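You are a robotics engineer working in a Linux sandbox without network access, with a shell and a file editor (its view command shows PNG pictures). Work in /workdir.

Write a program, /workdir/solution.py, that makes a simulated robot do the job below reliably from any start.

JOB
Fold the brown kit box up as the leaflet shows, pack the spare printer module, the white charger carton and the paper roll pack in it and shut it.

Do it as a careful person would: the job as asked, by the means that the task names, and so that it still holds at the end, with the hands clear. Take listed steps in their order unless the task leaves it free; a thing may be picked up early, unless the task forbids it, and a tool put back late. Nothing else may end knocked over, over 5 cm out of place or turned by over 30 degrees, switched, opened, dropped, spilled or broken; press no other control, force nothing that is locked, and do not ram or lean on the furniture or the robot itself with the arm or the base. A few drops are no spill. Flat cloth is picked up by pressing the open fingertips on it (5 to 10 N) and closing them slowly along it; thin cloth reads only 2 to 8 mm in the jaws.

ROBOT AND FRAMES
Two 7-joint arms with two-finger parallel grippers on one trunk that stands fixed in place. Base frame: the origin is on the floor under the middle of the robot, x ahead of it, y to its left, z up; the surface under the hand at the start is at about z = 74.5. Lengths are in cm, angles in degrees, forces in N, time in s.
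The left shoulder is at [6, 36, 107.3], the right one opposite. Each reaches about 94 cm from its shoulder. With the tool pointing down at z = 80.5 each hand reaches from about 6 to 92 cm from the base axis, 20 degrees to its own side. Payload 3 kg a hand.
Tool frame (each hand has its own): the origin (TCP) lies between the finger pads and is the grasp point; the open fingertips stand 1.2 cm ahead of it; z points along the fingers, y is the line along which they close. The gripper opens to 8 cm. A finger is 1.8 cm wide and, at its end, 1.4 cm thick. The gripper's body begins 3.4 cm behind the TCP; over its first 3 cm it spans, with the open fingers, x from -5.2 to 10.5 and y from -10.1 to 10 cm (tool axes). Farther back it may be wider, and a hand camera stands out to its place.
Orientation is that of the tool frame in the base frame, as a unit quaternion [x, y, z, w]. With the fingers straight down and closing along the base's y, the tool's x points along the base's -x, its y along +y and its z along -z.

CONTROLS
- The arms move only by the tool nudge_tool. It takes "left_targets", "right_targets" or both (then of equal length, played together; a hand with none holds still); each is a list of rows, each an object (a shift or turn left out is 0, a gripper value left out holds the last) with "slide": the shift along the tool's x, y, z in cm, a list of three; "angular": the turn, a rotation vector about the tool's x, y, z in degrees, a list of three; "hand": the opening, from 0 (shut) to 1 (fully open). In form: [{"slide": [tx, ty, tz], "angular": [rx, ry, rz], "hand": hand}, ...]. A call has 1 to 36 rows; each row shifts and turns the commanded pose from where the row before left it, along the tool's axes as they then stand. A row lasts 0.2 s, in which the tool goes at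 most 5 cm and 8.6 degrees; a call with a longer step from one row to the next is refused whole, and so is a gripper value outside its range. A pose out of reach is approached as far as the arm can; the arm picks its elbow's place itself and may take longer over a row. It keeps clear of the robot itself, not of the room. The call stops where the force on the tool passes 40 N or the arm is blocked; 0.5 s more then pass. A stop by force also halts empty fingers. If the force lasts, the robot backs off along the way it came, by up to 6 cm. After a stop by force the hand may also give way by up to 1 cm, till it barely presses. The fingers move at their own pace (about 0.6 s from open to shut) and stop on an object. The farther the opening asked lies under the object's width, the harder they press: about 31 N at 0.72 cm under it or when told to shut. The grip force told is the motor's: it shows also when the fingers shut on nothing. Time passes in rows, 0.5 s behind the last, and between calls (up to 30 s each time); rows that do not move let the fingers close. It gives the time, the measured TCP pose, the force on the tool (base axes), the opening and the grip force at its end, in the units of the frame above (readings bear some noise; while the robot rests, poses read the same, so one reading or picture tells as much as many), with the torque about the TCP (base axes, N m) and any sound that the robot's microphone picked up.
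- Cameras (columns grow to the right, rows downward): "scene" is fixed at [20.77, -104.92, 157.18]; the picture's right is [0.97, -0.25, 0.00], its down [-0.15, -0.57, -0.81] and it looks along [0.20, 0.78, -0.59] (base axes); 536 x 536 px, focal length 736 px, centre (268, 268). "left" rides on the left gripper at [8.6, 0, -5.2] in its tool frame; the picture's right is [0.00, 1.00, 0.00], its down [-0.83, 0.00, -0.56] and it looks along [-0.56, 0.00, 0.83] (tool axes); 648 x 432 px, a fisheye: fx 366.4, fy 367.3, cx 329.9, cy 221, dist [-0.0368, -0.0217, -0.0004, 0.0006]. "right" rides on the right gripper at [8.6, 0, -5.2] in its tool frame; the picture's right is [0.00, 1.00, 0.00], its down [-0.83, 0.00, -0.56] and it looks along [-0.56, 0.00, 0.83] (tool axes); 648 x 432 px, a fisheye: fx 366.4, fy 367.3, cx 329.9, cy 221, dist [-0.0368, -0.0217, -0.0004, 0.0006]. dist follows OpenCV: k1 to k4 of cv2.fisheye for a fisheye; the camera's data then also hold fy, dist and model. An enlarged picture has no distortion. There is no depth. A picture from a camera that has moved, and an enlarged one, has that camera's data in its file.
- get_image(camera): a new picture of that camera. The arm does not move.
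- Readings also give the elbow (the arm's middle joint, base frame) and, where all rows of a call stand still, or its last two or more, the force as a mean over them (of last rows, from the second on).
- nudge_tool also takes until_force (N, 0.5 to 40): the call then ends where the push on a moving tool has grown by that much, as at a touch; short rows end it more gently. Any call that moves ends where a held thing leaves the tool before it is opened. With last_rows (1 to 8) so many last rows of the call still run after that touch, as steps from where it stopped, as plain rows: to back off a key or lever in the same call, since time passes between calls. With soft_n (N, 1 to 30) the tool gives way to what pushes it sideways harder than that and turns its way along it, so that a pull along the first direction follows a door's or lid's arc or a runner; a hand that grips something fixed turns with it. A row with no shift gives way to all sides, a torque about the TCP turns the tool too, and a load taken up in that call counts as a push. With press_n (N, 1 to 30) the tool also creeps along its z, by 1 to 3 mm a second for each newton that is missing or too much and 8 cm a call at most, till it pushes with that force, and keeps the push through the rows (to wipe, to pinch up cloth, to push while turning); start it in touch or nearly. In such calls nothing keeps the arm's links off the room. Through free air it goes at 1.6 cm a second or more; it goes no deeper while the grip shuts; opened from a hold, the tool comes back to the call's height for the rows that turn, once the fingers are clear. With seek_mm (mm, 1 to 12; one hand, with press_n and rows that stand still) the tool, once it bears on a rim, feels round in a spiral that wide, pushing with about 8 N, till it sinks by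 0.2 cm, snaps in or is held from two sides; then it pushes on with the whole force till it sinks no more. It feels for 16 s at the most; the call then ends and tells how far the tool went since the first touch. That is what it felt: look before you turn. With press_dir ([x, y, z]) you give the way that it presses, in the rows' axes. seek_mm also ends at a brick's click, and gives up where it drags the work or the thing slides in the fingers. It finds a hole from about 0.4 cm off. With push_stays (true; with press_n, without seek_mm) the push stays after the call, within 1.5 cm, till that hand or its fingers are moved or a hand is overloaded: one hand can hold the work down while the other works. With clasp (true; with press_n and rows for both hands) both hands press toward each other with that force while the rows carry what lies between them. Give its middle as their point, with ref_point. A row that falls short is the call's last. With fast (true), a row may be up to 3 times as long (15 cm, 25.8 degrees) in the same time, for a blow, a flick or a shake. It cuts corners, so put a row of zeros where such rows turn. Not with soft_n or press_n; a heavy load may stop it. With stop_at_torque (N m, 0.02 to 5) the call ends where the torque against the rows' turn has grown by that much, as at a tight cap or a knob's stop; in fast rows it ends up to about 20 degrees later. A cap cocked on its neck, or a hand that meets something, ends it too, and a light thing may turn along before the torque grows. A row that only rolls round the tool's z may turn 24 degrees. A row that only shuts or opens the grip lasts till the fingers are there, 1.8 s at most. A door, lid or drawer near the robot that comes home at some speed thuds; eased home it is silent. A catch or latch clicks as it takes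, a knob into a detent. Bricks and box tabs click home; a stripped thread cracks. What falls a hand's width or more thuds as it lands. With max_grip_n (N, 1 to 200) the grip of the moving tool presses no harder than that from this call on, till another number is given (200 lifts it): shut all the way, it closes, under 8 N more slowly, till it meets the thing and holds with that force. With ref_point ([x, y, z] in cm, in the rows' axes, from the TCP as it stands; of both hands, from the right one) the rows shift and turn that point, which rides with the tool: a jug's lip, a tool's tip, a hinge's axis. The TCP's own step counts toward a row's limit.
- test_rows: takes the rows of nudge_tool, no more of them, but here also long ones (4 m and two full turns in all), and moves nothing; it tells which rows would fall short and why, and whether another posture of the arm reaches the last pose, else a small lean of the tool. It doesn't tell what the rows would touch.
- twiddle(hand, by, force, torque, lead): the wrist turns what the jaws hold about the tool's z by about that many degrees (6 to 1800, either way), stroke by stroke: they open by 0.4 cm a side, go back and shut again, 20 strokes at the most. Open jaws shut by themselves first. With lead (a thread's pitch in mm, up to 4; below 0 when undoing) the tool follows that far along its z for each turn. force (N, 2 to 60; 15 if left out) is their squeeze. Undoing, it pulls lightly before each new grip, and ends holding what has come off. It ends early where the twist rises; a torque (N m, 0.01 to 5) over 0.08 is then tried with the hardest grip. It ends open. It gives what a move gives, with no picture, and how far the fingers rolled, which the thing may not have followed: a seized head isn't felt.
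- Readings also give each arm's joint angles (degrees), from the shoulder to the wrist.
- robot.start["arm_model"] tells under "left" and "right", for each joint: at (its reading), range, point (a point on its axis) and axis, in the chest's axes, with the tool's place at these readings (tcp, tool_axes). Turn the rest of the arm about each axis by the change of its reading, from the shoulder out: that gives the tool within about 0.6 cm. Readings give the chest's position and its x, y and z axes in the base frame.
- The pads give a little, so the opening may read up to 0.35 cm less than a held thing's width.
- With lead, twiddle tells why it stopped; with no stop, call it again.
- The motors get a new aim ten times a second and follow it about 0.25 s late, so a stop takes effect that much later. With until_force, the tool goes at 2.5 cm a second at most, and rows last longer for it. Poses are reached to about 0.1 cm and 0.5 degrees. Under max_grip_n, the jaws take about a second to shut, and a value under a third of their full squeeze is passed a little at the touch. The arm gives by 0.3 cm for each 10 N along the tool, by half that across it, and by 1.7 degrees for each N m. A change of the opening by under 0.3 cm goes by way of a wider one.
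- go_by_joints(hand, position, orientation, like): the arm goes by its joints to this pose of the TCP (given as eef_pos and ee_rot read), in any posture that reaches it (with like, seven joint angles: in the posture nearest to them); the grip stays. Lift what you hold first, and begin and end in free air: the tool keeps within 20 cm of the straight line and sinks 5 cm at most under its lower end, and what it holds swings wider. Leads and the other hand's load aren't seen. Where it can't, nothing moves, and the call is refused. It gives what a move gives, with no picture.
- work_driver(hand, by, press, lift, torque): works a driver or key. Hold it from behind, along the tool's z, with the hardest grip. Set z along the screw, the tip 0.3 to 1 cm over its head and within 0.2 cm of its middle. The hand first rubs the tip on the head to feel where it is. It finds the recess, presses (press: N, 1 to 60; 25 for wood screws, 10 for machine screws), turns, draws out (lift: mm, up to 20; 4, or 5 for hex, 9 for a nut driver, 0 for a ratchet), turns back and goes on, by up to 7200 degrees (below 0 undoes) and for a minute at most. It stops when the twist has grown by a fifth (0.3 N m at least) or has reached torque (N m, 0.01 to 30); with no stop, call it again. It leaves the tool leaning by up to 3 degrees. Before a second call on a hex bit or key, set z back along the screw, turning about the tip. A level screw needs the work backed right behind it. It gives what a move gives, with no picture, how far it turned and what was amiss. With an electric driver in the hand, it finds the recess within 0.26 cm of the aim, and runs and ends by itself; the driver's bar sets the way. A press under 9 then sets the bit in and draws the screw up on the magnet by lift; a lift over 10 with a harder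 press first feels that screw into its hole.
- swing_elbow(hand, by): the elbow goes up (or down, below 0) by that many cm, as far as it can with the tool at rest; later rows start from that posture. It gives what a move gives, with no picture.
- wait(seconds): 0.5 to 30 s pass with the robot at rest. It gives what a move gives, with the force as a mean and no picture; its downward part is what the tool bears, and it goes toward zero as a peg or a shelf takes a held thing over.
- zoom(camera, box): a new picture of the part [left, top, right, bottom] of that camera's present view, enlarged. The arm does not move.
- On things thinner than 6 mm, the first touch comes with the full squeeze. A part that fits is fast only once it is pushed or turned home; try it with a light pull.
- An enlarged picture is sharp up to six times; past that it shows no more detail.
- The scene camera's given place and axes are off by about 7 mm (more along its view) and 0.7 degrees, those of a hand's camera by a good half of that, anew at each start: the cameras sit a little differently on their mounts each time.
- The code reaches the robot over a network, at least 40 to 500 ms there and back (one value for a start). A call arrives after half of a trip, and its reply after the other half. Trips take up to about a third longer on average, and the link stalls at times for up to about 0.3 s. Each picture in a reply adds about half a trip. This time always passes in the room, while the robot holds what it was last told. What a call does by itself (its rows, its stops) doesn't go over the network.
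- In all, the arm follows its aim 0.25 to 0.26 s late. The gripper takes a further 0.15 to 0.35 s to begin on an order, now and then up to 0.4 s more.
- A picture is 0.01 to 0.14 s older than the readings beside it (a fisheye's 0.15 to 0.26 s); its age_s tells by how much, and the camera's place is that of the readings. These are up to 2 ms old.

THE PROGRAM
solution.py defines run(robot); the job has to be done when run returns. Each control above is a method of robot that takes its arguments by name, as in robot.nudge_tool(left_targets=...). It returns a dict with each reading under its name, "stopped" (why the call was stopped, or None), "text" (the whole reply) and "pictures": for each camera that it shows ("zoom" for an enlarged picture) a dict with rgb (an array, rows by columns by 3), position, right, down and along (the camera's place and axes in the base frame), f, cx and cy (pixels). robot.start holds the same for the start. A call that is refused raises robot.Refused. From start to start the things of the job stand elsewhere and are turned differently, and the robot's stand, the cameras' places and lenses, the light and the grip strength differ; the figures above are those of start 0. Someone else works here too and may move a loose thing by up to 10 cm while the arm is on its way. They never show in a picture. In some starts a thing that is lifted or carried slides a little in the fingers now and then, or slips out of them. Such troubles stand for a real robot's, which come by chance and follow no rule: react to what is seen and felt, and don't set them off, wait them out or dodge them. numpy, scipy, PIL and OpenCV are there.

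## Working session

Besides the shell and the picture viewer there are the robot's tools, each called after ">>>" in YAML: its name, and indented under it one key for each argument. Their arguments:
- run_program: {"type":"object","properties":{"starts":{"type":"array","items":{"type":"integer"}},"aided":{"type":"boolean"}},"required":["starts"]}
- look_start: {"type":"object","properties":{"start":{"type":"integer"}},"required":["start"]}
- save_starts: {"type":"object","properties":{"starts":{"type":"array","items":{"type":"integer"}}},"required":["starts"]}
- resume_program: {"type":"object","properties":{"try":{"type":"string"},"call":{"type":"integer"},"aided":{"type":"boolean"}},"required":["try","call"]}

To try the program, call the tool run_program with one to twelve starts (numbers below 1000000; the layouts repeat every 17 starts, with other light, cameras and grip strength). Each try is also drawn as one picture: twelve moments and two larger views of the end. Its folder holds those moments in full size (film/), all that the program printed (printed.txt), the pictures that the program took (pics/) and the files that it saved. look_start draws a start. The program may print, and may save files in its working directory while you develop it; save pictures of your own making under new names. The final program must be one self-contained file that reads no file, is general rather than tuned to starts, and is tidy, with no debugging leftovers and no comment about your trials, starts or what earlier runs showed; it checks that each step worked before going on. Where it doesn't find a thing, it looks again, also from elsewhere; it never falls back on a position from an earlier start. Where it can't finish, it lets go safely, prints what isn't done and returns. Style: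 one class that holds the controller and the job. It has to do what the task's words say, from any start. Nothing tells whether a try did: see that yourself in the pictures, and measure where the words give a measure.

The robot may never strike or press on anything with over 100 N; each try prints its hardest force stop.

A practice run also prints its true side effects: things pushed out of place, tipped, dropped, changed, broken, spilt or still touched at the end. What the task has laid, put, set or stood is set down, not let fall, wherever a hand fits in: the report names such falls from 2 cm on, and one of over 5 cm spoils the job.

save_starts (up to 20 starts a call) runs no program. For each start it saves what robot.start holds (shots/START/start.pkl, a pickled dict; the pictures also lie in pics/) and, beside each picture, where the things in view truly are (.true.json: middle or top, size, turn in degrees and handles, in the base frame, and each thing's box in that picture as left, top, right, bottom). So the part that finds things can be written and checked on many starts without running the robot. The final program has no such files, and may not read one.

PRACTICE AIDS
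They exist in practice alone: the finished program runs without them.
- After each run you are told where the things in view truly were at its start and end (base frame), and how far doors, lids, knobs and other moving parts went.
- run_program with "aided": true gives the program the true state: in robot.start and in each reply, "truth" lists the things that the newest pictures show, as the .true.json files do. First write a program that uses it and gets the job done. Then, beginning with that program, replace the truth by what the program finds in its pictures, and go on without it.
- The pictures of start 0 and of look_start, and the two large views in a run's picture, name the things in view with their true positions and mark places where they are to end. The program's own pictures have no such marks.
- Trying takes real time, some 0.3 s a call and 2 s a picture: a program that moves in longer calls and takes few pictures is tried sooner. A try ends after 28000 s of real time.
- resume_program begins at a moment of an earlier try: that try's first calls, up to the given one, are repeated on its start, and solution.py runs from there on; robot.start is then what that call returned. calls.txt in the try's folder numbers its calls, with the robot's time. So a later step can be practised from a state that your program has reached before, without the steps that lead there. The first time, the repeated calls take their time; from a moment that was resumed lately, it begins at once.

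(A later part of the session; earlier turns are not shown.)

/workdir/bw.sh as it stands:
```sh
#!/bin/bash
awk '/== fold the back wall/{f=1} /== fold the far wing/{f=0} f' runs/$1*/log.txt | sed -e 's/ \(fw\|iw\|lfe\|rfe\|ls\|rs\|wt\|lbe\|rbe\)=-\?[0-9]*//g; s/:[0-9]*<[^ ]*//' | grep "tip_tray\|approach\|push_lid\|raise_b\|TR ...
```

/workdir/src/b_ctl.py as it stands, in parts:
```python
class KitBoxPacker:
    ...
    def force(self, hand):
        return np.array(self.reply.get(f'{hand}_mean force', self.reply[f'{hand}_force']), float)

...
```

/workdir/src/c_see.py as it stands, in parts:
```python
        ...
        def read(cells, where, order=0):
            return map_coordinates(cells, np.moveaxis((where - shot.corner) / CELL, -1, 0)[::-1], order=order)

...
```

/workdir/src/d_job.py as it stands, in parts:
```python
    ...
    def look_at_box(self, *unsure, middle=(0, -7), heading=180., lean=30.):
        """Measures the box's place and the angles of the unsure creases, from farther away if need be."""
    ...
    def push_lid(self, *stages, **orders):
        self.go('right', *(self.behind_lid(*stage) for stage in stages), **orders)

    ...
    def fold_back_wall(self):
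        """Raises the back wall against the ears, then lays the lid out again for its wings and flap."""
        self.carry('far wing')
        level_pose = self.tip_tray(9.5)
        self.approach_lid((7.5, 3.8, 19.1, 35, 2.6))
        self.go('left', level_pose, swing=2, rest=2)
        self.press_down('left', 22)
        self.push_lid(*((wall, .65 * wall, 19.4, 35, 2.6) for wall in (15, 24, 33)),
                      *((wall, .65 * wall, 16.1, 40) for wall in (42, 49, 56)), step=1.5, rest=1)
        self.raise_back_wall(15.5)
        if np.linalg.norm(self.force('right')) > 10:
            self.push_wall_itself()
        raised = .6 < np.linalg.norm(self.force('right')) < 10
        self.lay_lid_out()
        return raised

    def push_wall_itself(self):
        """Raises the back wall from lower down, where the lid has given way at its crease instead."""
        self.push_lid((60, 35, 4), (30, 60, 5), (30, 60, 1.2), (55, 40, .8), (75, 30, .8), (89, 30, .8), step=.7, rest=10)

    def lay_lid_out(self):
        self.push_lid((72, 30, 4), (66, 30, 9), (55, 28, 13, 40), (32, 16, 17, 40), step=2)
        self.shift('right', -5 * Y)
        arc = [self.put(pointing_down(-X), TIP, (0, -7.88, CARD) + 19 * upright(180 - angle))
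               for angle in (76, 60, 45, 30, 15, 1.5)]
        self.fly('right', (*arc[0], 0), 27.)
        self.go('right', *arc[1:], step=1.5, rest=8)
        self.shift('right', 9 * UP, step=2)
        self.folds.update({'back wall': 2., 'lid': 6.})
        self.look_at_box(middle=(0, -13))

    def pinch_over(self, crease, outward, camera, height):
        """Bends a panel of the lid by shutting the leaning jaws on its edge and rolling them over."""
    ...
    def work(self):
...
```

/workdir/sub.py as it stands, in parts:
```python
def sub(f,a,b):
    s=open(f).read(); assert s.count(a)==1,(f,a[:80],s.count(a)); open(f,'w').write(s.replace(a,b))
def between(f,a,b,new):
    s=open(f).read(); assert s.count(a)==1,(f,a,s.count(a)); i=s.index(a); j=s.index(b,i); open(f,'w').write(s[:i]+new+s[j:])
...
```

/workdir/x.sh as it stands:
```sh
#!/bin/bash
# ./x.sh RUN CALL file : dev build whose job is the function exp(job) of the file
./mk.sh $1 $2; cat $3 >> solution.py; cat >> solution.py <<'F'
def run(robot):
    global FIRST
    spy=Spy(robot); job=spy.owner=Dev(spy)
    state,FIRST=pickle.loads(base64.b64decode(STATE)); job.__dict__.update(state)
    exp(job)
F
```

```bash
cd /workdir && cat > e1.py <<'E'
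exec(open('sub.py').read())
between(J,'''        if np.linalg.norm(self.force('right')) > 10:
            self.push_wall_itself()''','''        self.push_lid((72, 30, 4)''','''        raised = .6 < np.linalg.norm(self.force('right')) < 10  # more means that the lid has buckled and jammed
''')
sub(J,'''        self.folds.update({'back wall': 2., 'lid': 6.})
        self.look_at_box(middle=(0, -13))
''','''        self.folds.update({'back wall': 2., 'lid': 6.})
        self.look_at_box(middle=(0, -13))
        return raised
''')
E
python3 e1.py; sed -n '/def raise_back_wall/,/def pinch_over/p' src/d_job.py; cat > x2.py <<'E'
def exp(job):
    global FIRST
    FIRST='fold the back wall'; job.work()
E
./x.sh 086_start58 263 x2.py
```

```text
    def raise_back_wall(self, distance, *further):
        """Slides down behind the half-raised lid to near its crease and pushes the back wall upright.

        The fingers wipe to and fro on the way, or their friction would buckle the lid's crease.
        """
        stages = [(57, 35, distance), (58, 35, 10), (63, 35, 2.8), (77, 31, 3.2), (89, 30, 3.6), *further]
        rows = rows_along(self.aim['right'], [self.behind_lid(*stage) for stage in stages], .7, 8.)
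        self.go('right', *((position + (1.5 if leg % 2 else -3.5) * self.axes @ X, axes)
                           for leg, (_, position, axes) in enumerate(rows)), rows[-1][1:], step=1.7, rest=6)

    def fold_back_wall(self):
        """Raises the back wall against the ears, then lays the lid out again for its wings and flap."""
        self.carry('far wing')
        level_pose = self.tip_tray(9.5)
        self.approach_lid((7.5, 3.8, 19.1, 35, 2.6))
        self.go('left', level_pose, swing=2, rest=2)
        self.press_down('left', 22)
        self.push_lid(*((wall, .65 * wall, 19.4, 35, 2.6) for wall in (15, 24, 33)),
                      *((wall, .65 * wall, 16.1, 40) for wall in (42, 49, 56)), step=1.5, rest=1)
        self.raise_back_wall(15.5)
        raised = .6 < np.linalg.norm(self.force('right')) < 10  # more means that the lid has buckled and jammed
        self.push_lid((72, 30, 4), (66, 30, 9), (55, 28, 13, 40), (32, 16, 17, 40), step=2)
        self.shift('right', -5 * Y)
        arc = [self.put(pointing_down(-X), TIP, (0, -7.88, CARD) + 19 * upright(180 - angle))
               for angle in (76, 60, 45, 30, 15, 1.5)]
        self.fly('right', (*arc[0], 0), 27.)
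        self.go('right', *arc[1:], step=1.5, rest=8)
        self.shift('right', 9 * UP, step=2)
        self.folds.update({'back wall': 2., 'lid': 6.})
        self.look_at_box(middle=(0, -13))
        return raised

    def pinch_over(self, crease, outward, camera, height):
```

>>> resume_program:
  try: "086_start58"
  call: 263
  aided: true

```text
start 58: the program ran to its end; ended at 1540 s after 353 calls; force stops 1, the hardest at 40 N; side effects: none; picture: runs/090_start58/film.png
truly, at the start (base frame, cm): brown kit box middle [55.0, -20.4, 74.6], turned 153.0 degrees; spare printer module middle [61.0, 24.9, 76.1], turned 99.0 degrees; brown kit box inside top [54.9, -20.6, 74.8], turned 153.0 degrees; white charger carton middle [54.7, 6.5, 75.9], turned 115.0 degrees; paper roll pack middle [44.6, 7.9, 76.0], turned 88.0 degrees; brown kit box back wall middle [50.1, -29.7, 74.6], turned to -0.0 degrees (shut 90.0, open 0.0); brown kit box right back ear middle [39.3, -24.0, 74.6], turned to 0.0 degrees (shut 90.0, open 0.0); brown kit box lid middle [45.6, -38.5, 74.6], turned to -0.0 degrees (shut 90.0, open 0.0); brown kit box right lid wing middle [35.5, -33.7, 74.6], turned to 0.0 degrees (shut 90.0, open 0.0); brown kit box right side middle [44.1, -14.8, 74.6], turned to 0.0 degrees (shut 90.0, open 0.0); brown kit box left back ear middle [61.0, -35.3, 74.6], turned to 0.0 degrees (shut 90.0, open 0.0); brown kit box left lid wing middle [55.3, -44.0, 74.6], turned to 0.0 degrees (shut 90.0, open 0.0); brown kit box lid flap middle [41.2, -47.0, 74.6], turned to 0.0 degrees (shut 90.0, open 0.0); brown kit box left side middle [65.8, -26.0, 74.6], turned to 0.0 degrees (shut 90.0, open 0.0); brown kit box front wall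 middle [59.8, -11.1, 74.6], turned to -0.0 degrees (shut 90.0, open 0.0); brown kit box right front ear middle [48.9, -5.5, 74.6], turned to -0.0 degrees (shut 90.0, open 0.0)
truly, at the end (base frame, cm): brown kit box middle [50.1, -2.1, 74.6], turned 176.0 degrees; spare printer module middle [45.3, -0.5, 76.4], turned 176.0 degrees; brown kit box inside top [50.1, -2.3, 74.8], turned 176.0 degrees; white charger carton middle [49.9, -6.7, 76.2], turned 176.0 degrees; paper roll pack middle [55.1, -1.5, 76.3], turned 85.0 degrees; brown kit box lid flap middle [48.3, -28.6, 83.1], turned to 59.3 degrees (shut 90.0, open 0.0); brown kit box wall top middle [50.6, 5.5, 79.8], turned to 88.8 degrees (shut 90.0, open 0.0); brown kit box right front ear middle [43.9, 5.9, 77.2], turned to 89.6 degrees (shut 90.0, open 0.0); brown kit box front wall middle [50.6, 5.8, 77.2], turned to 89.4 degrees (shut 90.0, open 0.0); brown kit box inner wall middle [50.6, 5.1, 77.3], turned to 90.4 degrees (shut 90.0, open 0.0); brown kit box right lid wing middle [39.6, -20.6, 79.7], turned to 90.7 degrees (shut 90.0, open 0.0); brown kit box lid middle [48.7, -21.8, 77.8], turned to 25.4 degrees (shut 90.0, open 0.0); brown kit box left lid wing middle [58.0, -21.9, 79.7], turned to 88.1 degrees (shut 90.0, open 0.0); brown kit box left front ear middle [57.3, 5.0, 77.2], turned to 89.6 degrees (shut 90.0, open 0.0); long card divider middle [54.8, -75.5, 77.0], turned 0.0 degrees; brown kit box right side middle [40.4, -1.5, 77.2], turned to 89.6 degrees (shut 90.0, open 0.0)
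truly, parts that move: brown kit box back wall turns from 90 (shut) to 0 (open) degrees: -0 at the start, -14.1 to 33.8 on the way, -0 at the end; brown kit box right back ear turns from 90 (shut) to 0 (open) degrees: 0 at the start, 0 to 85.8 on the way, 84.4 at the end; brown kit box lid turns from 90 (shut) to 0 (open) degrees: -0 at the start, -0 to 109.8 on the way, 25.4 at the end; brown kit box right lid wing turns from 90 (shut) to 0 (open) degrees: 0 at the start, 0 to 160.7 on the way, 90.7 at the end; brown kit box right side turns from 90 (shut) to 0 (open) degrees: 0 at the start, 0 to 90.1 on the way, 89.6 at the end; brown kit box left back ear turns from 90 (shut) to 0 (open) degrees: 0 at the start, 0 to 86.1 on the way, 85.1 at the end; brown kit box left lid wing turns from 90 (shut) to 0 (open) degrees: 0 at the start, 0 to 156.8 on the way, 88.1 at the end; brown kit box lid flap turns from 90 (shut) to 0 (open) degrees: 0 at the start, -7.4 to 108.6 on the way, 59.3 at the end
fold the back wall: did not take
fold the back wall: did not take
fold the back wall: stopped in row 7 (right hand): the force on the tool passed its limit at 40 N (the readings are from after the stop); the commanded pose is now the measured one
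fold the back wall: did not take
shut the lid: the lid is not seen leaning over the tray
shut the lid: the lid is not seen leaning over the tray
shut the lid: the lid is not seen leaning over the tray
shut the lid: the lid is not seen leaning over the tray
shut the lid: the lid is not seen leaning over the tray
#615 the lid FAILED [ 0.05 -0.12 -0.08] -0 25 63
Not done: shut the lid.
```

```bash
cd /workdir && R=$(ls runs | tail -1 | cut -c1-3); ./bw.sh $R | grep -v "tip_tray\|approach" | head -24; awk '/== shut the lid/{f=1} f{if(c++<30)print}' runs/$R*/log.txt | sed -e 's/ \(fw\|iw\|lfe\|rfe\|ls\|rs\|wt\)=-\?[0-9]*//g; s/:[0-9]*<[^ ]*//; s/ o[0-9.]* box\[[^]]*\] -\?[0-9]*//' | grep "push_lid\|lift_lid\|raise_\|TROUB\|locate" | cut -c1-140
```

```text
== fold the back wall at 263
#273 633 push_lid r[  3.   -11.68  21.53] F[ 0.2 -0.6 -0.8] o6.02 box[-0.6 -0.1  0.2] -2 bw=28 l=69 lf=1
#274 641 raise_back_wall r[  4.41 -11.84  13.64] F[-0.2 -1.4  0. ] o5.95 box[-0.7 -0.3  0.2] -3 bw=25 l=79 lf=1
#275 648 raise_back_wall r[ 4.56 -8.32  9.57] F[-2.2 -1.9  1.8] o6.02 box[-0.2 -0.1  0.1] 0 bw=25 l=105 lf=-2
#276 652 raise_back_wall r[ 2.9  -7.77  9.61] F[-9.1 -9.7  7.1] o6.13 box[0.2 0.3 0.1] 2 bw=22 l=108 lf=-5
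#277 655 push_lid r[  2.94 -25.33  15.79] F[0.1 1.  0. ] o6.01 box[0.1 0.2 0.1] 1 bw=22 l=56 lf=-1
#295 698 push_lid r[  2.81 -11.34  21.69] F[-0.5  0.5 -0.8] o6.02 box[-0.6 -0.1  0.2] -3 bw=26 l=73 lf=1
#296 706 raise_back_wall r[  4.31 -11.44  13.58] F[-0.5 -1.   0.8] o5.96 box[-0.6 -0.2  0.2] -3 bw=24 l=84 lf=1
#297 714 raise_back_wall r[ 4.23 -8.24  9.75] F[-6.3 -5.2  6.4] o5.87 box[-0.3 -0.1  0.1] -1 bw=25 l=106 lf=-2
#298 717 raise_back_wall r[ 2.68 -7.59  9.92] F[-6.9 -8.3  7. ] o6.01 box[0.  0.1 0.1] 0 bw=23 l=108 lf=-3
#299 721 push_lid r[  2.71 -25.31  15.88] F[1.  0.1 0.1] o5.99 box[-0.1  0.1  0.1] 0 bw=23 l=55 lf=-1
#317 765 push_lid r[  3.1  -11.76  21.64] F[-0.2 -0.1 -0.6] o5.98 box[-0.5 -0.1  0.2] -2 bw=25 l=72
#318 773 raise_back_wall r[  4.79 -11.79  13.16] F[-0.3 -1.   0.3] o6.02 box[-0.5 -0.2  0.2] -2 bw=23 l=82 lf=1
#319 781 raise_back_wall r[ 4.6  -8.36  9.47] F[-3.5 -2.8  1.6] o5.95 box[-0.3 -0.1  0.2] -1 bw=25 l=106
#320 783 raise_back_wall r[ 1.98 -7.89  9.55] F[ 1.2 -0.5  1.1] o5.99 box[0.1 0.1 0.2] -0 bw=23 l=108 lf=-1 STOP stopped in row 7 (right hand): the fo
   TROUBLE "solution.py", line 300, in go | "solution.py", line 257, in move | raise RuntimeError(stopped) | RuntimeError: stopped in row 7 (right han
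#343 839 push_lid r[  3.01 -11.48  21.48] F[ 0.6 -0.2 -0.8] o5.98 box[ 0.1 -0.   0.1] -0 bw=7 l=82
#344 847 raise_back_wall r[  4.14 -11.57  13.52] F[-1.3 -1.2 -0.6] o5.98 box[ 0.1 -0.   0.2] -0 bw=16 l=88 lf=1
#345 854 raise_back_wall r[ 4.35 -8.35  9.52] F[-3.3 -4.   3.2] o6.07 box[0.3 0.1 0.1] 1 bw=21 l=108 lf=-3
#346 858 raise_back_wall r[ 2.69 -7.88  9.63] F[-6.5 -6.8  5.8] o6.1 box[0.5 0.3 0.1] 3 bw=19 l=110 lf=-7
#347 861 push_lid r[  2.67 -25.54  15.76] F[-0.3  0.4  0.5] o5.99 box[0.5 0.3 0.1] 2 bw=19 l=60 lf=-1
#365 906 push_lid r[  3.4  -11.73  21.56] F[ 0.3 -0.2 -0.6] o5.94 box[-0.4 -0.1  0.2] -2 bw=25 l=73
#366 914 raise_back_wall r[  4.7  -11.8   13.36] F[-0.4 -0.  -0.1] o5.94 box[-0.4 -0.2  0.2] -2 bw=23 l=82 lf=1
#367 922 raise_back_wall r[ 4.56 -8.4   9.62] F[-4.1 -4.2  6. ] o5.9 box[-0.1 -0.1  0.1] 0 bw=24 l=106 lf=-2
   locate True [49.98 -1.86 -4.12] share 1.00 bw=2 l=7 f=60 ns=89 nw=91 nbe=85 nfe=90 fs=88 fbe=84 ffe=89
#493 1198 push_lid r[  3.08 -11.    19.85] F[ 0.6 -0.3  0.1] lbe=85 llw=88 l=74 lf=57 rbe=84 rlw=91
#494 1202 lift_lid r[  3.48 -11.55  17.39] F[-0.2  0.1  1.2] lbe=85 llw=88 l=90 lf=72 rbe=84 rlw=91
#495 1210 raise_back_wall r[  4.56 -11.71  11.03] F[ 0.  -0.4 -0.7] lbe=85 llw=88 l=27 lf=58 rbe=84 rlw=91
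#496 1217 raise_back_wall r[ 4.83 -6.67  9.66] F[ 0.8 -0.7  0.7] lbe=85 llw=88 l=24 lf=58 rbe=84 rlw=91
#497 1220 raise_back_wall r[ 3.13 -6.04  9.9 ] F[-0.1  0.  -0.2] lbe=85 llw=88 l=24 lf=58 rbe=84 rlw=91
#500 1225 push_lid r[ 3.06 -5.16  8.79] F[ 0.6 -0.3 -0.3] lbe=85 llw=88 l=24 lf=58 rbe=84 rlw=91
   locate True [50.11 -2.16 -4.49] share 0.96 bw=41 l=-24 f=60 ns=89 nw=91 nbe=85 nfe=90 fs=88 fbe=84 ffe=89
   TROUBLE "solution.py", line 1532, in attempt | "solution.py", line 1481, in shut | raise RuntimeError('the lid is not seen leaning over t
```

```bash
cd /workdir; ls; cat mk.sh; cat rep.sh; wc -l src/*.py
```

```text
base.py
bw.sh
e.py
e1.py
exp.sh
exp_ears.py
exp_sides.py
f.sh
kin.py
l2.sh
last.sh
lg.sh
lie.sh
main.py
maps.py
mk.sh
ortho.py
pics
rep.sh
runs
shots
solution.py
src
src_063
src_066
src_068
src_071
src_072
src_077
src_078
src_085
start0
steps.py
steps_ok_055.py
sub.py
t_22.py
t_43.py
t_46.py
t_col.py
t_find.py
t_fit.py
t_hov.py
t_hov2.py
t_lay.py
t_lie.py
t_lie2.py
t_loc.py
t_mod.py
t_see.py
t_sh.py
t_sv.py
t_tint.py
x.sh
x1.py
x2.py
#!/bin/bash
# ./mk.sh final | ./mk.sh [run call] ; env STOP, V
cd /workdir; cat src/a_head.py src/b_ctl.py src/c_see.py src/d_job.py > solution.py
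if [ "$1" != final ]; then
  if [ -n "$1" ]; then S=$(base64 -w0 runs/$1/state_$2.pkl); else S=""; fi
  echo "STATE='$S'; OFFSET=${2:-0}; STOP='$STOP'; VERBOSE=${V:-0}" >> solution.py; cat src/dev.py >> solution.py
fi
python3 -c "import ast;ast.parse(open('solution.py').read())"
#!/bin/bash
# ./rep.sh RUN : notable lines of each start of a run
for d in runs/$1_start*; do echo "--- $d"; grep -h 'passed its limit\|blocked\|!!LEAF\|OOR\|MOVED\|locate False\|TROUBLE\|left the tool\|FAILED' $d/log.txt | sed -e 's/ [lr]\[[^]]*\] F\[[^]]*\] o[0-9.]*//g; s/ [a-z]*=-\?[0-9]*//g; s/:[0-9]*<\([a-z_]*\):[0-9]*/<\1/; s/STOP stopped in row \([0-9]*\) (\([lr]\)[a-z]* hand): the force on the tool passed its limit at \([0-9]*\) N[^!M]*/FS\2\3 /; s/STOP stopped[^!M]*/touch /; s/  */ /g; s/box\[[^]]*\] -\?[0-9]*//' | cut -c1-${W:-130}; done
  195 src/a_head.py
  208 src/b_ctl.py
  327 src/c_see.py
  833 src/d_job.py
   88 src/dev.py
 1651 total
```

```bash
cd /workdir; cat src/a_head.py src/b_ctl.py
```

```text
"""Folds the kit box as its leaflet shows, packs three things in it and shuts it.

Lengths are in cm, angles in degrees, forces in N. The box frame has its origin on the table under
the middle of the box's floor; Y points to the front wall and X to the far side, away from the robot.
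"""
from types import SimpleNamespace

import cv2
import numpy as np
from scipy.ndimage import map_coordinates
from scipy.optimize import approx_fprime, minimize
from scipy.spatial.transform import Rotation

X, Y, UP = np.eye(3)
DOWN = -UP
TABLE = 74.5
HANDS = ('left', 'right')

# The robot, with points of the hand in its tool frame.
SHOULDER = {'left': np.array([6., 36.]), 'right': np.array([6., -36.])}
LEAST_HEADING = {'left': -45., 'right': 70.}  # where each wrist's range of camera headings begins
TIP = np.array([0, 0, 1.2])
BACK_CORNER = np.array([-.9, 0, 1.2])  # the fingertips' edge away from the camera
CAMERA_CORNER = np.array([.9, 0, 1.2])
CAMERA = np.array([8.6, 0, -5.2])
CAMERA_AXES = np.array([[0, 1, 0], [-.8272, 0, -.562], [-.562, 0, .8272]]).T
HAND_OUTLINE = np.array([(x, y, -3.4) for x in (-3, 3) for y in (-10.1, 10.1)] + [(10.5, -2, -3.4), (10.5, 2, -3.4)]
                        + [(x, y, -18) for x in (-6, 6) for y in (-6, 6)])
WIDEST = 8.

# The blank, lying flat: each panel's parent, a point of its crease, its outward direction, its outline.
CARD = .28
PANELS = {
    'floor': (None, None, None, [(-9.65, -7.88), (9.65, -7.88), (9.65, 7.88), (-9.65, 7.88)]),
    'front wall': ('floor', (0, 7.88), Y, [(-9.75, 7.88), (9.75, 7.88), (9.75, 13), (-9.75, 13)]),
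    'wall top': ('front wall', (0, 13), Y, [(-9.35, 13), (9.35, 13), (9.35, 13.7), (-9.35, 13.7)]),
    'inner wall': ('wall top', (0, 13.7), Y, [(-9.35, 13.7), (9.35, 13.7), (9.1, 18.65), (-9.1, 18.65)]),
    'back wall': ('floor', (0, -7.88), -Y, [(-9.65, -7.88), (9.65, -7.88), (9.65, -13.05), (-9.65, -13.05)]),
    'lid': ('back wall', (0, -13.05), -Y, [(-9.2, -13.05), (9.2, -13.05), (9.2, -27.85), (-9.2, -27.85)]),
    'flap': ('lid', (0, -27.85), -Y, [(-8.7, -27.85), (8.7, -27.85), (7.5, -32.15), (-7.5, -32.15)]),
}
SIDES = {'near': -1, 'far': 1}
ENDS = {'back': -1, 'front': 1}
for _side, _x in SIDES.items():
    PANELS[f'{_side} side'] = ('floor', (9.66 * _x, 0), X * _x, np.multiply(
        [(9.66, -7.7), (14.7, -7.7), (14.7, 7.7), (9.66, 7.7)], (_x, 1)))
    PANELS[f'{_side} wing'] = ('lid', (9.2 * _x, 0), X * _x, np.multiply(
        [(9.2, -13.7), (10, -13.9), (10.9, -14.5), (11.8, -15.5), (12.7, -16.9), (13.45, -18.4),
         (13.45, -25.6), (9.2, -27.25)], (_x, 1)))
    PANELS[f'{_side} tab'] = ('inner wall', (0, 18.65), Y, np.multiply(
        [(3.6, 18.65), (7, 18.65), (6.8, 18.95), (3.8, 18.95)], (_x, 1)))
    for _end, _y in ENDS.items():
        PANELS[f'{_side} {_end} ear'] = (f'{_side} side', (0, 7.55 * _y), Y * _y, np.multiply(
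            [(9.95, 7.55), (14.55, 7.55), (14.55, 11.6), (13.55, 13.55), (9.95, 13.55)], (_x, _y)))
WALLS = ('near side', 'far side', 'front wall')

# Pictures are redrawn as maps of the table's plane, with a colour class for each cell.
CELL = .125
UNSEEN, MAT, BROWN, PALE, GREEN, BLUE, YELLOW, RED, DARK = range(9)

# What is packed: size (the jaws close across its second figure), by how much it looks smaller, its colours,
# its place in the box, how far off its middle it is gripped, and how far the fingertips reach down its sides.
MODULE, CARTON, ROLLS = 'printer module', 'charger carton', 'paper roll pack'
THINGS = {
    MODULE: SimpleNamespace(size=(7.1, 5.6, 3.2), slimmer=(.8, .7, .1), colours=(DARK, PALE, YELLOW),
                            place=(-4.7, 1.25), off=0., depth=1.6),
    CARTON: SimpleNamespace(size=(7., 4.5, 2.8), slimmer=(0, 0, 0), colours=(PALE, BLUE, DARK),
                            place=(0., -4.5), off=.6, depth=1.5),
    ROLLS: SimpleNamespace(size=(6., 5.7, 3.), slimmer=(0, 0, 0), colours=(PALE, GREEN, DARK),
                           place=(5.1, 1.2), off=0., depth=1.9),
}
MODULE_SECTION = [(-2.75, 1.55), (2.7, 1.1), (.8, -1.5), (-2.25, -1.25)]

# The places (x, y, heading) at which both arms can work on the box without meeting each other,
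# with the points of the box frame that card or hands reach there on the leaflet's side.
STATIONS = {
    'near side': ((42, -10, -5), [(15.5, 13.5, 0), (15.5, -13.5, 0), (14.5, -25.6, 0)]),
    'far side': ((42, -16, -8), [(26.2, -3.5, 2.6), (26.2, -7.5, 2.6), (15.5, 13.5, 0), (14.5, -25.6, 0)]),
    'far front ear': ((42, -16, -8), [(24.2, 18, 4), (21.4, 20.8, 4), (24.8, 7.1, 5.3), (14.5, -25.6, 0)]),
    'walls': ((42, -16, -8), [(10.5, 19, 0), (14, -13.5, 0), (14.5, -25.6, 0)]),
    'far back ear': ((42, -16, -8), [(25.4, -9, 7.2), (25.4, -15, 7.2), (14.5, -25.6, 0)]),
    'far wing': ((43, -8, -5), [(21.2, -19, 0), (21.2, -25, 0), (11, 8, 0)]),
    'lid': ((50, -2, -5), [(11.5, 8, 0), (12.5, -8, 0), (12.5, -36, 0)]),
}
LEAFLET_SLOPE = .65  # how far its face leans back for each cm of height


def unit(vector):
    return np.asarray(vector, float) / np.linalg.norm(vector)


def cos_sin(angle):
    return np.cos(np.radians(angle)), np.sin(np.radians(angle))


def level(heading):
    """The level unit vector with this heading."""
    return np.array([*cos_sin(heading), 0.])


def upright(angle):
    """The unit vector of the YZ plane that is raised from Y by this angle."""
    return np.array([0., *cos_sin(angle)])


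def turn(axis, angle):
    return Rotation.from_rotvec(unit(axis) * angle, degrees=True).as_matrix()


def pointing_down(camera, toward=X, lean=0.):
    """Tool axes with the fingers down and the camera on the given side, the hand leant toward a side."""
    return turn(np.cross(UP, toward), lean) @ np.column_stack([camera, np.cross(DOWN, camera), DOWN])


def rows_along(start, way, step, swing):
    """Rows of nudge_tool along a list of (position, axes[, opening]), each with where it leads."""
    (position, axes), rows = start, []
    for goal, goal_axes, *opening in way:
        spin = Rotation.from_matrix(axes.T @ goal_axes).as_rotvec(degrees=True)
        count = max(1, int(np.ceil(max(np.linalg.norm(goal - position) / step, np.linalg.norm(spin) / swing))))
        shift = (goal - position) / count
        for _ in range(count):
            row = {'slide': (axes.T @ shift).tolist(), 'angular': (spin / count).tolist()}
            if opening:
                row['hand'] = float(np.clip(opening[0] / WIDEST, 0, 1))
            position = position + shift
            axes = axes @ Rotation.from_rotvec(spin / count, degrees=True).as_matrix()
            rows.append((row, position, axes, *opening))
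    return rows


def project(picture, rays):
    """Pixels of a fisheye picture for rays given in the camera's axes."""
    radius = np.maximum(np.hypot(rays[..., 0], rays[..., 1]), 1e-9)
    angle = np.arctan2(radius, rays[..., 2])
    scale = angle * np.polyval([*picture['dist'][::-1], 1], angle ** 2) / radius
    return np.stack([picture['cx'] - .5 + picture['f'] * rays[..., 0] * scale,
                     picture['cy'] - .5 + picture['fy'] * rays[..., 1] * scale], -1).astype(np.float32)


def shadow(points, eye):
    """Where points seem to lie on the table as seen from the eye."""
    return eye[:2] + (points[..., :2] - eye[:2]) * (eye[2] - TABLE) / (eye[2] - points[..., 2:])


def placed(points, place):
    """Base coordinates of points of a body that stands on the table at (x, y, heading)."""
    return np.asarray(points, float) @ turn(UP, place[2]).T + [place[0], place[1], TABLE]


def folded(folds):
    """Each panel's rotation and shift from its flat position, for the given crease angles.

    The roll-over goes with the front wall, which only stands upright once it is locked.
    """
    frames = {}
    folds = {**folds, 'wall top': np.interp(folds['front wall'], (10, 50, 80), (0, 40, 81)),
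             'inner wall': np.interp(folds['front wall'], (50, 80), (0, 99))}
    for name, (parent, crease, outward, _) in PANELS.items():
        if parent is None:
            frames[name] = np.eye(3), np.zeros(3)
            continue
        axes, shift = frames[parent]
        hinge, bend = np.array([*crease, CARD / 2]), turn(np.cross(outward, UP), folds[name])
        frames[name] = axes @ bend, shift + axes @ (hinge - bend @ hinge)
    return frames


def prism(outline, height):
    return np.array([[(*corner, z) for corner in outline] for z in (0, height)], float)


def body_of(name, margin=0.):
    """The corners of a convex body that looks like this thing, standing at the origin."""
    length, width, height = np.subtract(THINGS[name].size, THINGS[name].slimmer) + (2 * margin, 2 * margin, 0)
    if name != ROLLS:
        return prism([(x * length / 2, y * width / 2) for x in (-1, 1) for y in (-1, 1)], height)
    return np.array([(x * (length - height + height * np.sin(t)) / 2, y * width / 2, height / 2 * (1 + np.cos(t)))
                     for x in (-1, 1) for y in (-1, 1) for t in np.linspace(0, np.pi, 7)])


def corners_of(name, sides):
    """The corners of a thing about its middle, with its three sides along these directions."""
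    if name == MODULE:
        return np.array([(x, y, z) for x in (-3.35, 3.35) for y, z in MODULE_SECTION]) @ sides.T
    return (body_of(name) - THINGS[name].size[2] / 2 * UP).reshape(-1, 3) @ sides.T


def disc_mean(mask, radius):
    """The share of set cells within this radius of each cell."""
    size = 2 * int(radius / CELL) + 1
    disc = cv2.getStructuringElement(cv2.MORPH_ELLIPSE, (size, size)).astype(np.float32)
    return cv2.filter2D(mask.astype(np.float32), -1, disc / disc.sum())


class KitBoxPacker:
    """The controller and the job. A step that goes wrong raises RuntimeError or returns False."""

    def __init__(self, robot):
        self.robot, self.reply = robot, robot.start
        self.aim = {hand: self.pose(hand) for hand in HANDS}  # the commanded poses
        self.mounts = {hand: np.zeros(6) for hand in HANDS}  # each camera's shift and turn on its mount
        self.rim_spots = {name: self.spots_along(np.array(panel[3], float)) for name, panel in PANELS.items()}
        self.place = np.array([45., -15., 0.])  # the box's x, y and heading; found in the survey
        self.folds = {name: 0. for name in PANELS if name != 'floor'}
        self.things = {}  # where each thing was seen last
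        self.leaflet = None
        self.stations = {}
        self.holding = False  # whether the left hand pinches a wall
        self.load = None  # the grasp with which the left hand carries a thing
        self.dropped = None  # the thing that slipped out or eluded the fingers, till it lies flat on the mat
        self.doubted = np.zeros(2)  # the place that a thing seemed to have left; if it is seen there again, it has not
        self.packed = []  # the things that were seen in their places since the last mishap
        self.pinning = dict.fromkeys(HANDS, 0)  # the force with which each hand holds the card down
        self.clicks = 0  # how many tabs were heard to go home

    # ------------------------------------------------------------------ moving

    @property
    def axes(self):
        return turn(UP, self.place[2])

    def pose(self, hand):
        return (np.array(self.reply[f'{hand}_eef_pos'], float),
                Rotation.from_quat(self.reply[f'{hand}_ee_rot']).as_matrix())

    def force(self, hand):
        return np.array(self.reply.get(f'{hand}_mean force', self.reply[f'{hand}_force']), float)

    def put(self, axes, point, where):
        """The tool pose with these axes that has a point of the tool at a place, all in the box frame."""
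        return placed(np.asarray(where, float) - axes @ point, self.place), self.axes @ axes

    def where(self, hand, point=(0, 0, 0), measured=False):
        """Where a point of the tool is, in the box frame."""
        position, axes = self.pose(hand) if measured else self.aim[hand]
        return self.axes.T @ (position + axes @ point - placed((0, 0, 0), self.place))

    def move(self, step=4., swing=8., rest=0, exact=True, again=3, **orders):
        """Leads one or both hands along their ways; tells whether a touch ended the move."""
        rows = {hand: rows_along(self.aim[hand], orders.pop(hand), step, swing) for hand in HANDS if hand in orders}
        count = max(map(len, rows.values())) + rest
        for way in rows.values():
            way += [({}, *way[-1][1:])] * (count - len(way))
        for first in range(0, count, 36):
            parts = {hand: way[first:first + 36] for hand, way in rows.items()}
            self.reply = self.robot.nudge_tool(
                **{f'{hand}_targets': [row[0] for row in part] for hand, part in parts.items()}, **orders)
            stopped = self.reply['stopped']
            self.clicks += sum(line.count('click') for line in self.reply['text'].split('\n') if 'heard' in line)
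            if stopped and again and self.shrug_off(stopped, rows):
                done = min(first + int(stopped.split()[3]), count - 1)
                return self.move(step, swing, 0, exact, again - 1, **orders,
                                 **{hand: [row[1:] for row in way[done:]] for hand, way in rows.items()})
            missed = [self.follow(hand, part, orders) for hand, part in parts.items()]
            if stopped and 'until_force' not in orders:
                raise RuntimeError(stopped)
            if exact and any(missed):
                raise RuntimeError('a pose was out of reach')
            if stopped:
                return True
        return False

    def shrug_off(self, stopped, moving):
        """Tells whether a move may go on after this stop, and makes the hands ready for that.

        It may where card has only come away from both fingers, or the hand that holds it down was jolted.
        """
        jolted = [hand for hand in HANDS if self.pinning[hand] and hand not in moving and f'({hand} hand)' in stopped]
        harmless = not (self.holding or self.load) if 'left the tool' in stopped else jolted
        if not harmless:
            return False
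        self.sync(*moving, *jolted)
        for hand in jolted:
            self.press_down(hand, .8 * self.pinning[hand])
        return True

    def follow(self, hand, rows, orders):
        """Keeps track of a hand's commanded pose after a call; tells whether it fell short."""
        position, axes = self.pose(hand)
        short, stopped = f'{hand} hand out of reach' in self.reply['text'], self.reply['stopped']
        if short or stopped and 'until_force' not in orders:
            self.aim[hand] = position, axes
        elif stopped:
            passed = rows_along(self.aim[hand], [row[1:3] for row in rows], .02, 8.)
            self.aim[hand] = min(passed, key=lambda row: np.linalg.norm(row[1] - position))[1:]
        else:
            self.aim[hand] = rows[-1][1:3]
        if 'press_n' in orders:
            aim, aim_axes = self.aim[hand]
            push = aim_axes @ orders['press_dir']
            self.aim[hand] = aim + push * ((position - aim) @ push + .025 * orders['press_n']), aim_axes
        return short and np.linalg.norm(position - rows[-1][1]) > .6

    def sync(self, *hands):
        """Takes the drift out of the commanded poses of hands that bear no load."""
        self.aim.update({hand: self.pose(hand) for hand in hands})

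    def go(self, hand, *way, **orders):
        return self.move(**{hand: list(way)}, **orders)

    def shift(self, hand, by, **orders):
        """Shifts a hand by a vector of the box frame."""
        position, axes = self.aim[hand]
        return self.go(hand, (position + self.axes @ by, axes), **orders)

    def stay(self, hand, rows, **orders):
        self.go(hand, self.aim[hand], rest=rows - 1, **orders)

    def grip(self, hand, opening, **orders):
        self.go(hand, (*self.aim[hand], opening), rest=5, **orders)
        return self.reply[f'{hand}_opening']

    def pressing(self, hand, direction, force):
        return dict(press_n=force, press_dir=(self.aim[hand][1].T @ self.axes @ direction).tolist())

    @staticmethod
    def wrist_way(hand, start, end):
        """Tool axes between two others, with the wrist turning the way that its range allows."""
        def split(axes):
            tilt = Rotation.align_vectors([axes[:, 2]], [DOWN])[0]
            camera = tilt.inv().apply(axes[:, 0])
            return np.array([*tilt.as_rotvec(),
                             (np.degrees(np.arctan2(camera[1], camera[0])) - LEAST_HEADING[hand]) % 360
                             + LEAST_HEADING[hand]])

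        return [Rotation.from_rotvec(mix[:3]).as_matrix() @ pointing_down(level(mix[3]))
                for mix in np.linspace(split(start), split(end), 5)[1:]]

    def travel(self, height=14., exact=True, **goals):
        """Takes hands up to this height over the table, across and down to their goals."""
        ways = {}
        for hand, (goal, goal_axes, *opening) in goals.items():
            position, axes = self.aim[hand]
            start, end = (np.array([*point[:2], max(point[2], TABLE + height)]) for point in (position, goal))
            across = zip(np.linspace(start, end, 5)[1:], self.wrist_way(hand, axes, goal_axes))
            ways[hand] = [(start, axes), *((*pose, *opening) for pose in across), (goal, goal_axes)]
        self.move(**ways, rest=1, exact=exact)
        self.sync(*goals)

    def fly(self, hand, goal, height=14.):
        """Travels to just over a pose, then settles into it with the drift of the flight taken out."""
        self.travel(height, **{hand: (goal[0] + .7 * UP, *goal[1:])})
        self.go(hand, goal, step=.5)

    def untwist(self):
        """Brings back the elbow of each arm that has wound itself up and whose hand is in free air."""
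        for hand in HANDS:
            (position, axes), joints = self.aim[hand], self.reply[f'{hand}_joint angles']
            if position[2] > TABLE + 24 and abs(joints[0] - joints[2]) > 32:
                share = (joints[0] + joints[2]) / 2
                self.reply = self.robot.go_by_joints(
                    hand=hand, position=position.tolist(), orientation=Rotation.from_matrix(axes).as_quat().tolist(),
                    like=[share, -15, share, joints[3], 0, *joints[5:]])
                self.sync(hand)

    @staticmethod
    def standby(hand):
        return np.array([44., 30. if hand == 'left' else -48., TABLE + 26]), pointing_down(-X)

    def pin(self, hand, spot, axes, opening, force):
        """Holds the card down with the fingertips at a spot of the box frame."""
        lowest = CAMERA_CORNER if axes[2, 0] < 0 else BACK_CORNER
        self.fly(hand, (*self.put(axes, lowest, (*spot, 1.2)), opening))
        self.touch_down(hand, force)

    def touch_down(self, hand, force):
        if not self.shift(hand, 3 * DOWN, step=.4, until_force=3):
            raise RuntimeError('there was nothing to press on')
        self.press_down(hand, force)

    def press_down(self, hand, force):
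        self.pinning[hand] = force
        self.stay(hand, 7, push_stays=True, **self.pressing(hand, DOWN, force))

    def unpin(self, hand):
        """Takes the load off a pressing hand. A stop by force as the card comes free does no harm."""
        self.pinning[hand] = 0
        self.shift(hand, .9 * UP, step=.3, until_force=40)
        self.sync(hand)

    def let_go(self):
        """Puts back what is carried, lets go of the box and takes both hands up and away.

        A hand that holds the card down rises last, so that the other one cannot lift the box.
        """
        grasp, self.load = self.load, None
        if grasp and abs(self.reply['left_opening'] - grasp.width) < 1:
            self.set_down(grasp, grasp.pose)
        elif grasp:
            self.dropped = grasp.name
            self.things[grasp.name] = np.array([*self.aim['left'][0][:2], 0])
        if self.holding:
            self.release()
        for hand in sorted(HANDS, key=self.pinning.get):
            if self.aim[hand][0][2] < TABLE + 12:
                opening = self.reply[f'{hand}_opening']
                if opening > .15 and self.reply[f'{hand}_gripper_force'] > 3:
                    self.grip(hand, opening + 3)
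                self.unpin(hand)
                self.shift(hand, 5 * UP, step=1.5, exact=False)
        self.travel(20., exact=False, **{hand: self.standby(hand) for hand in HANDS})
```

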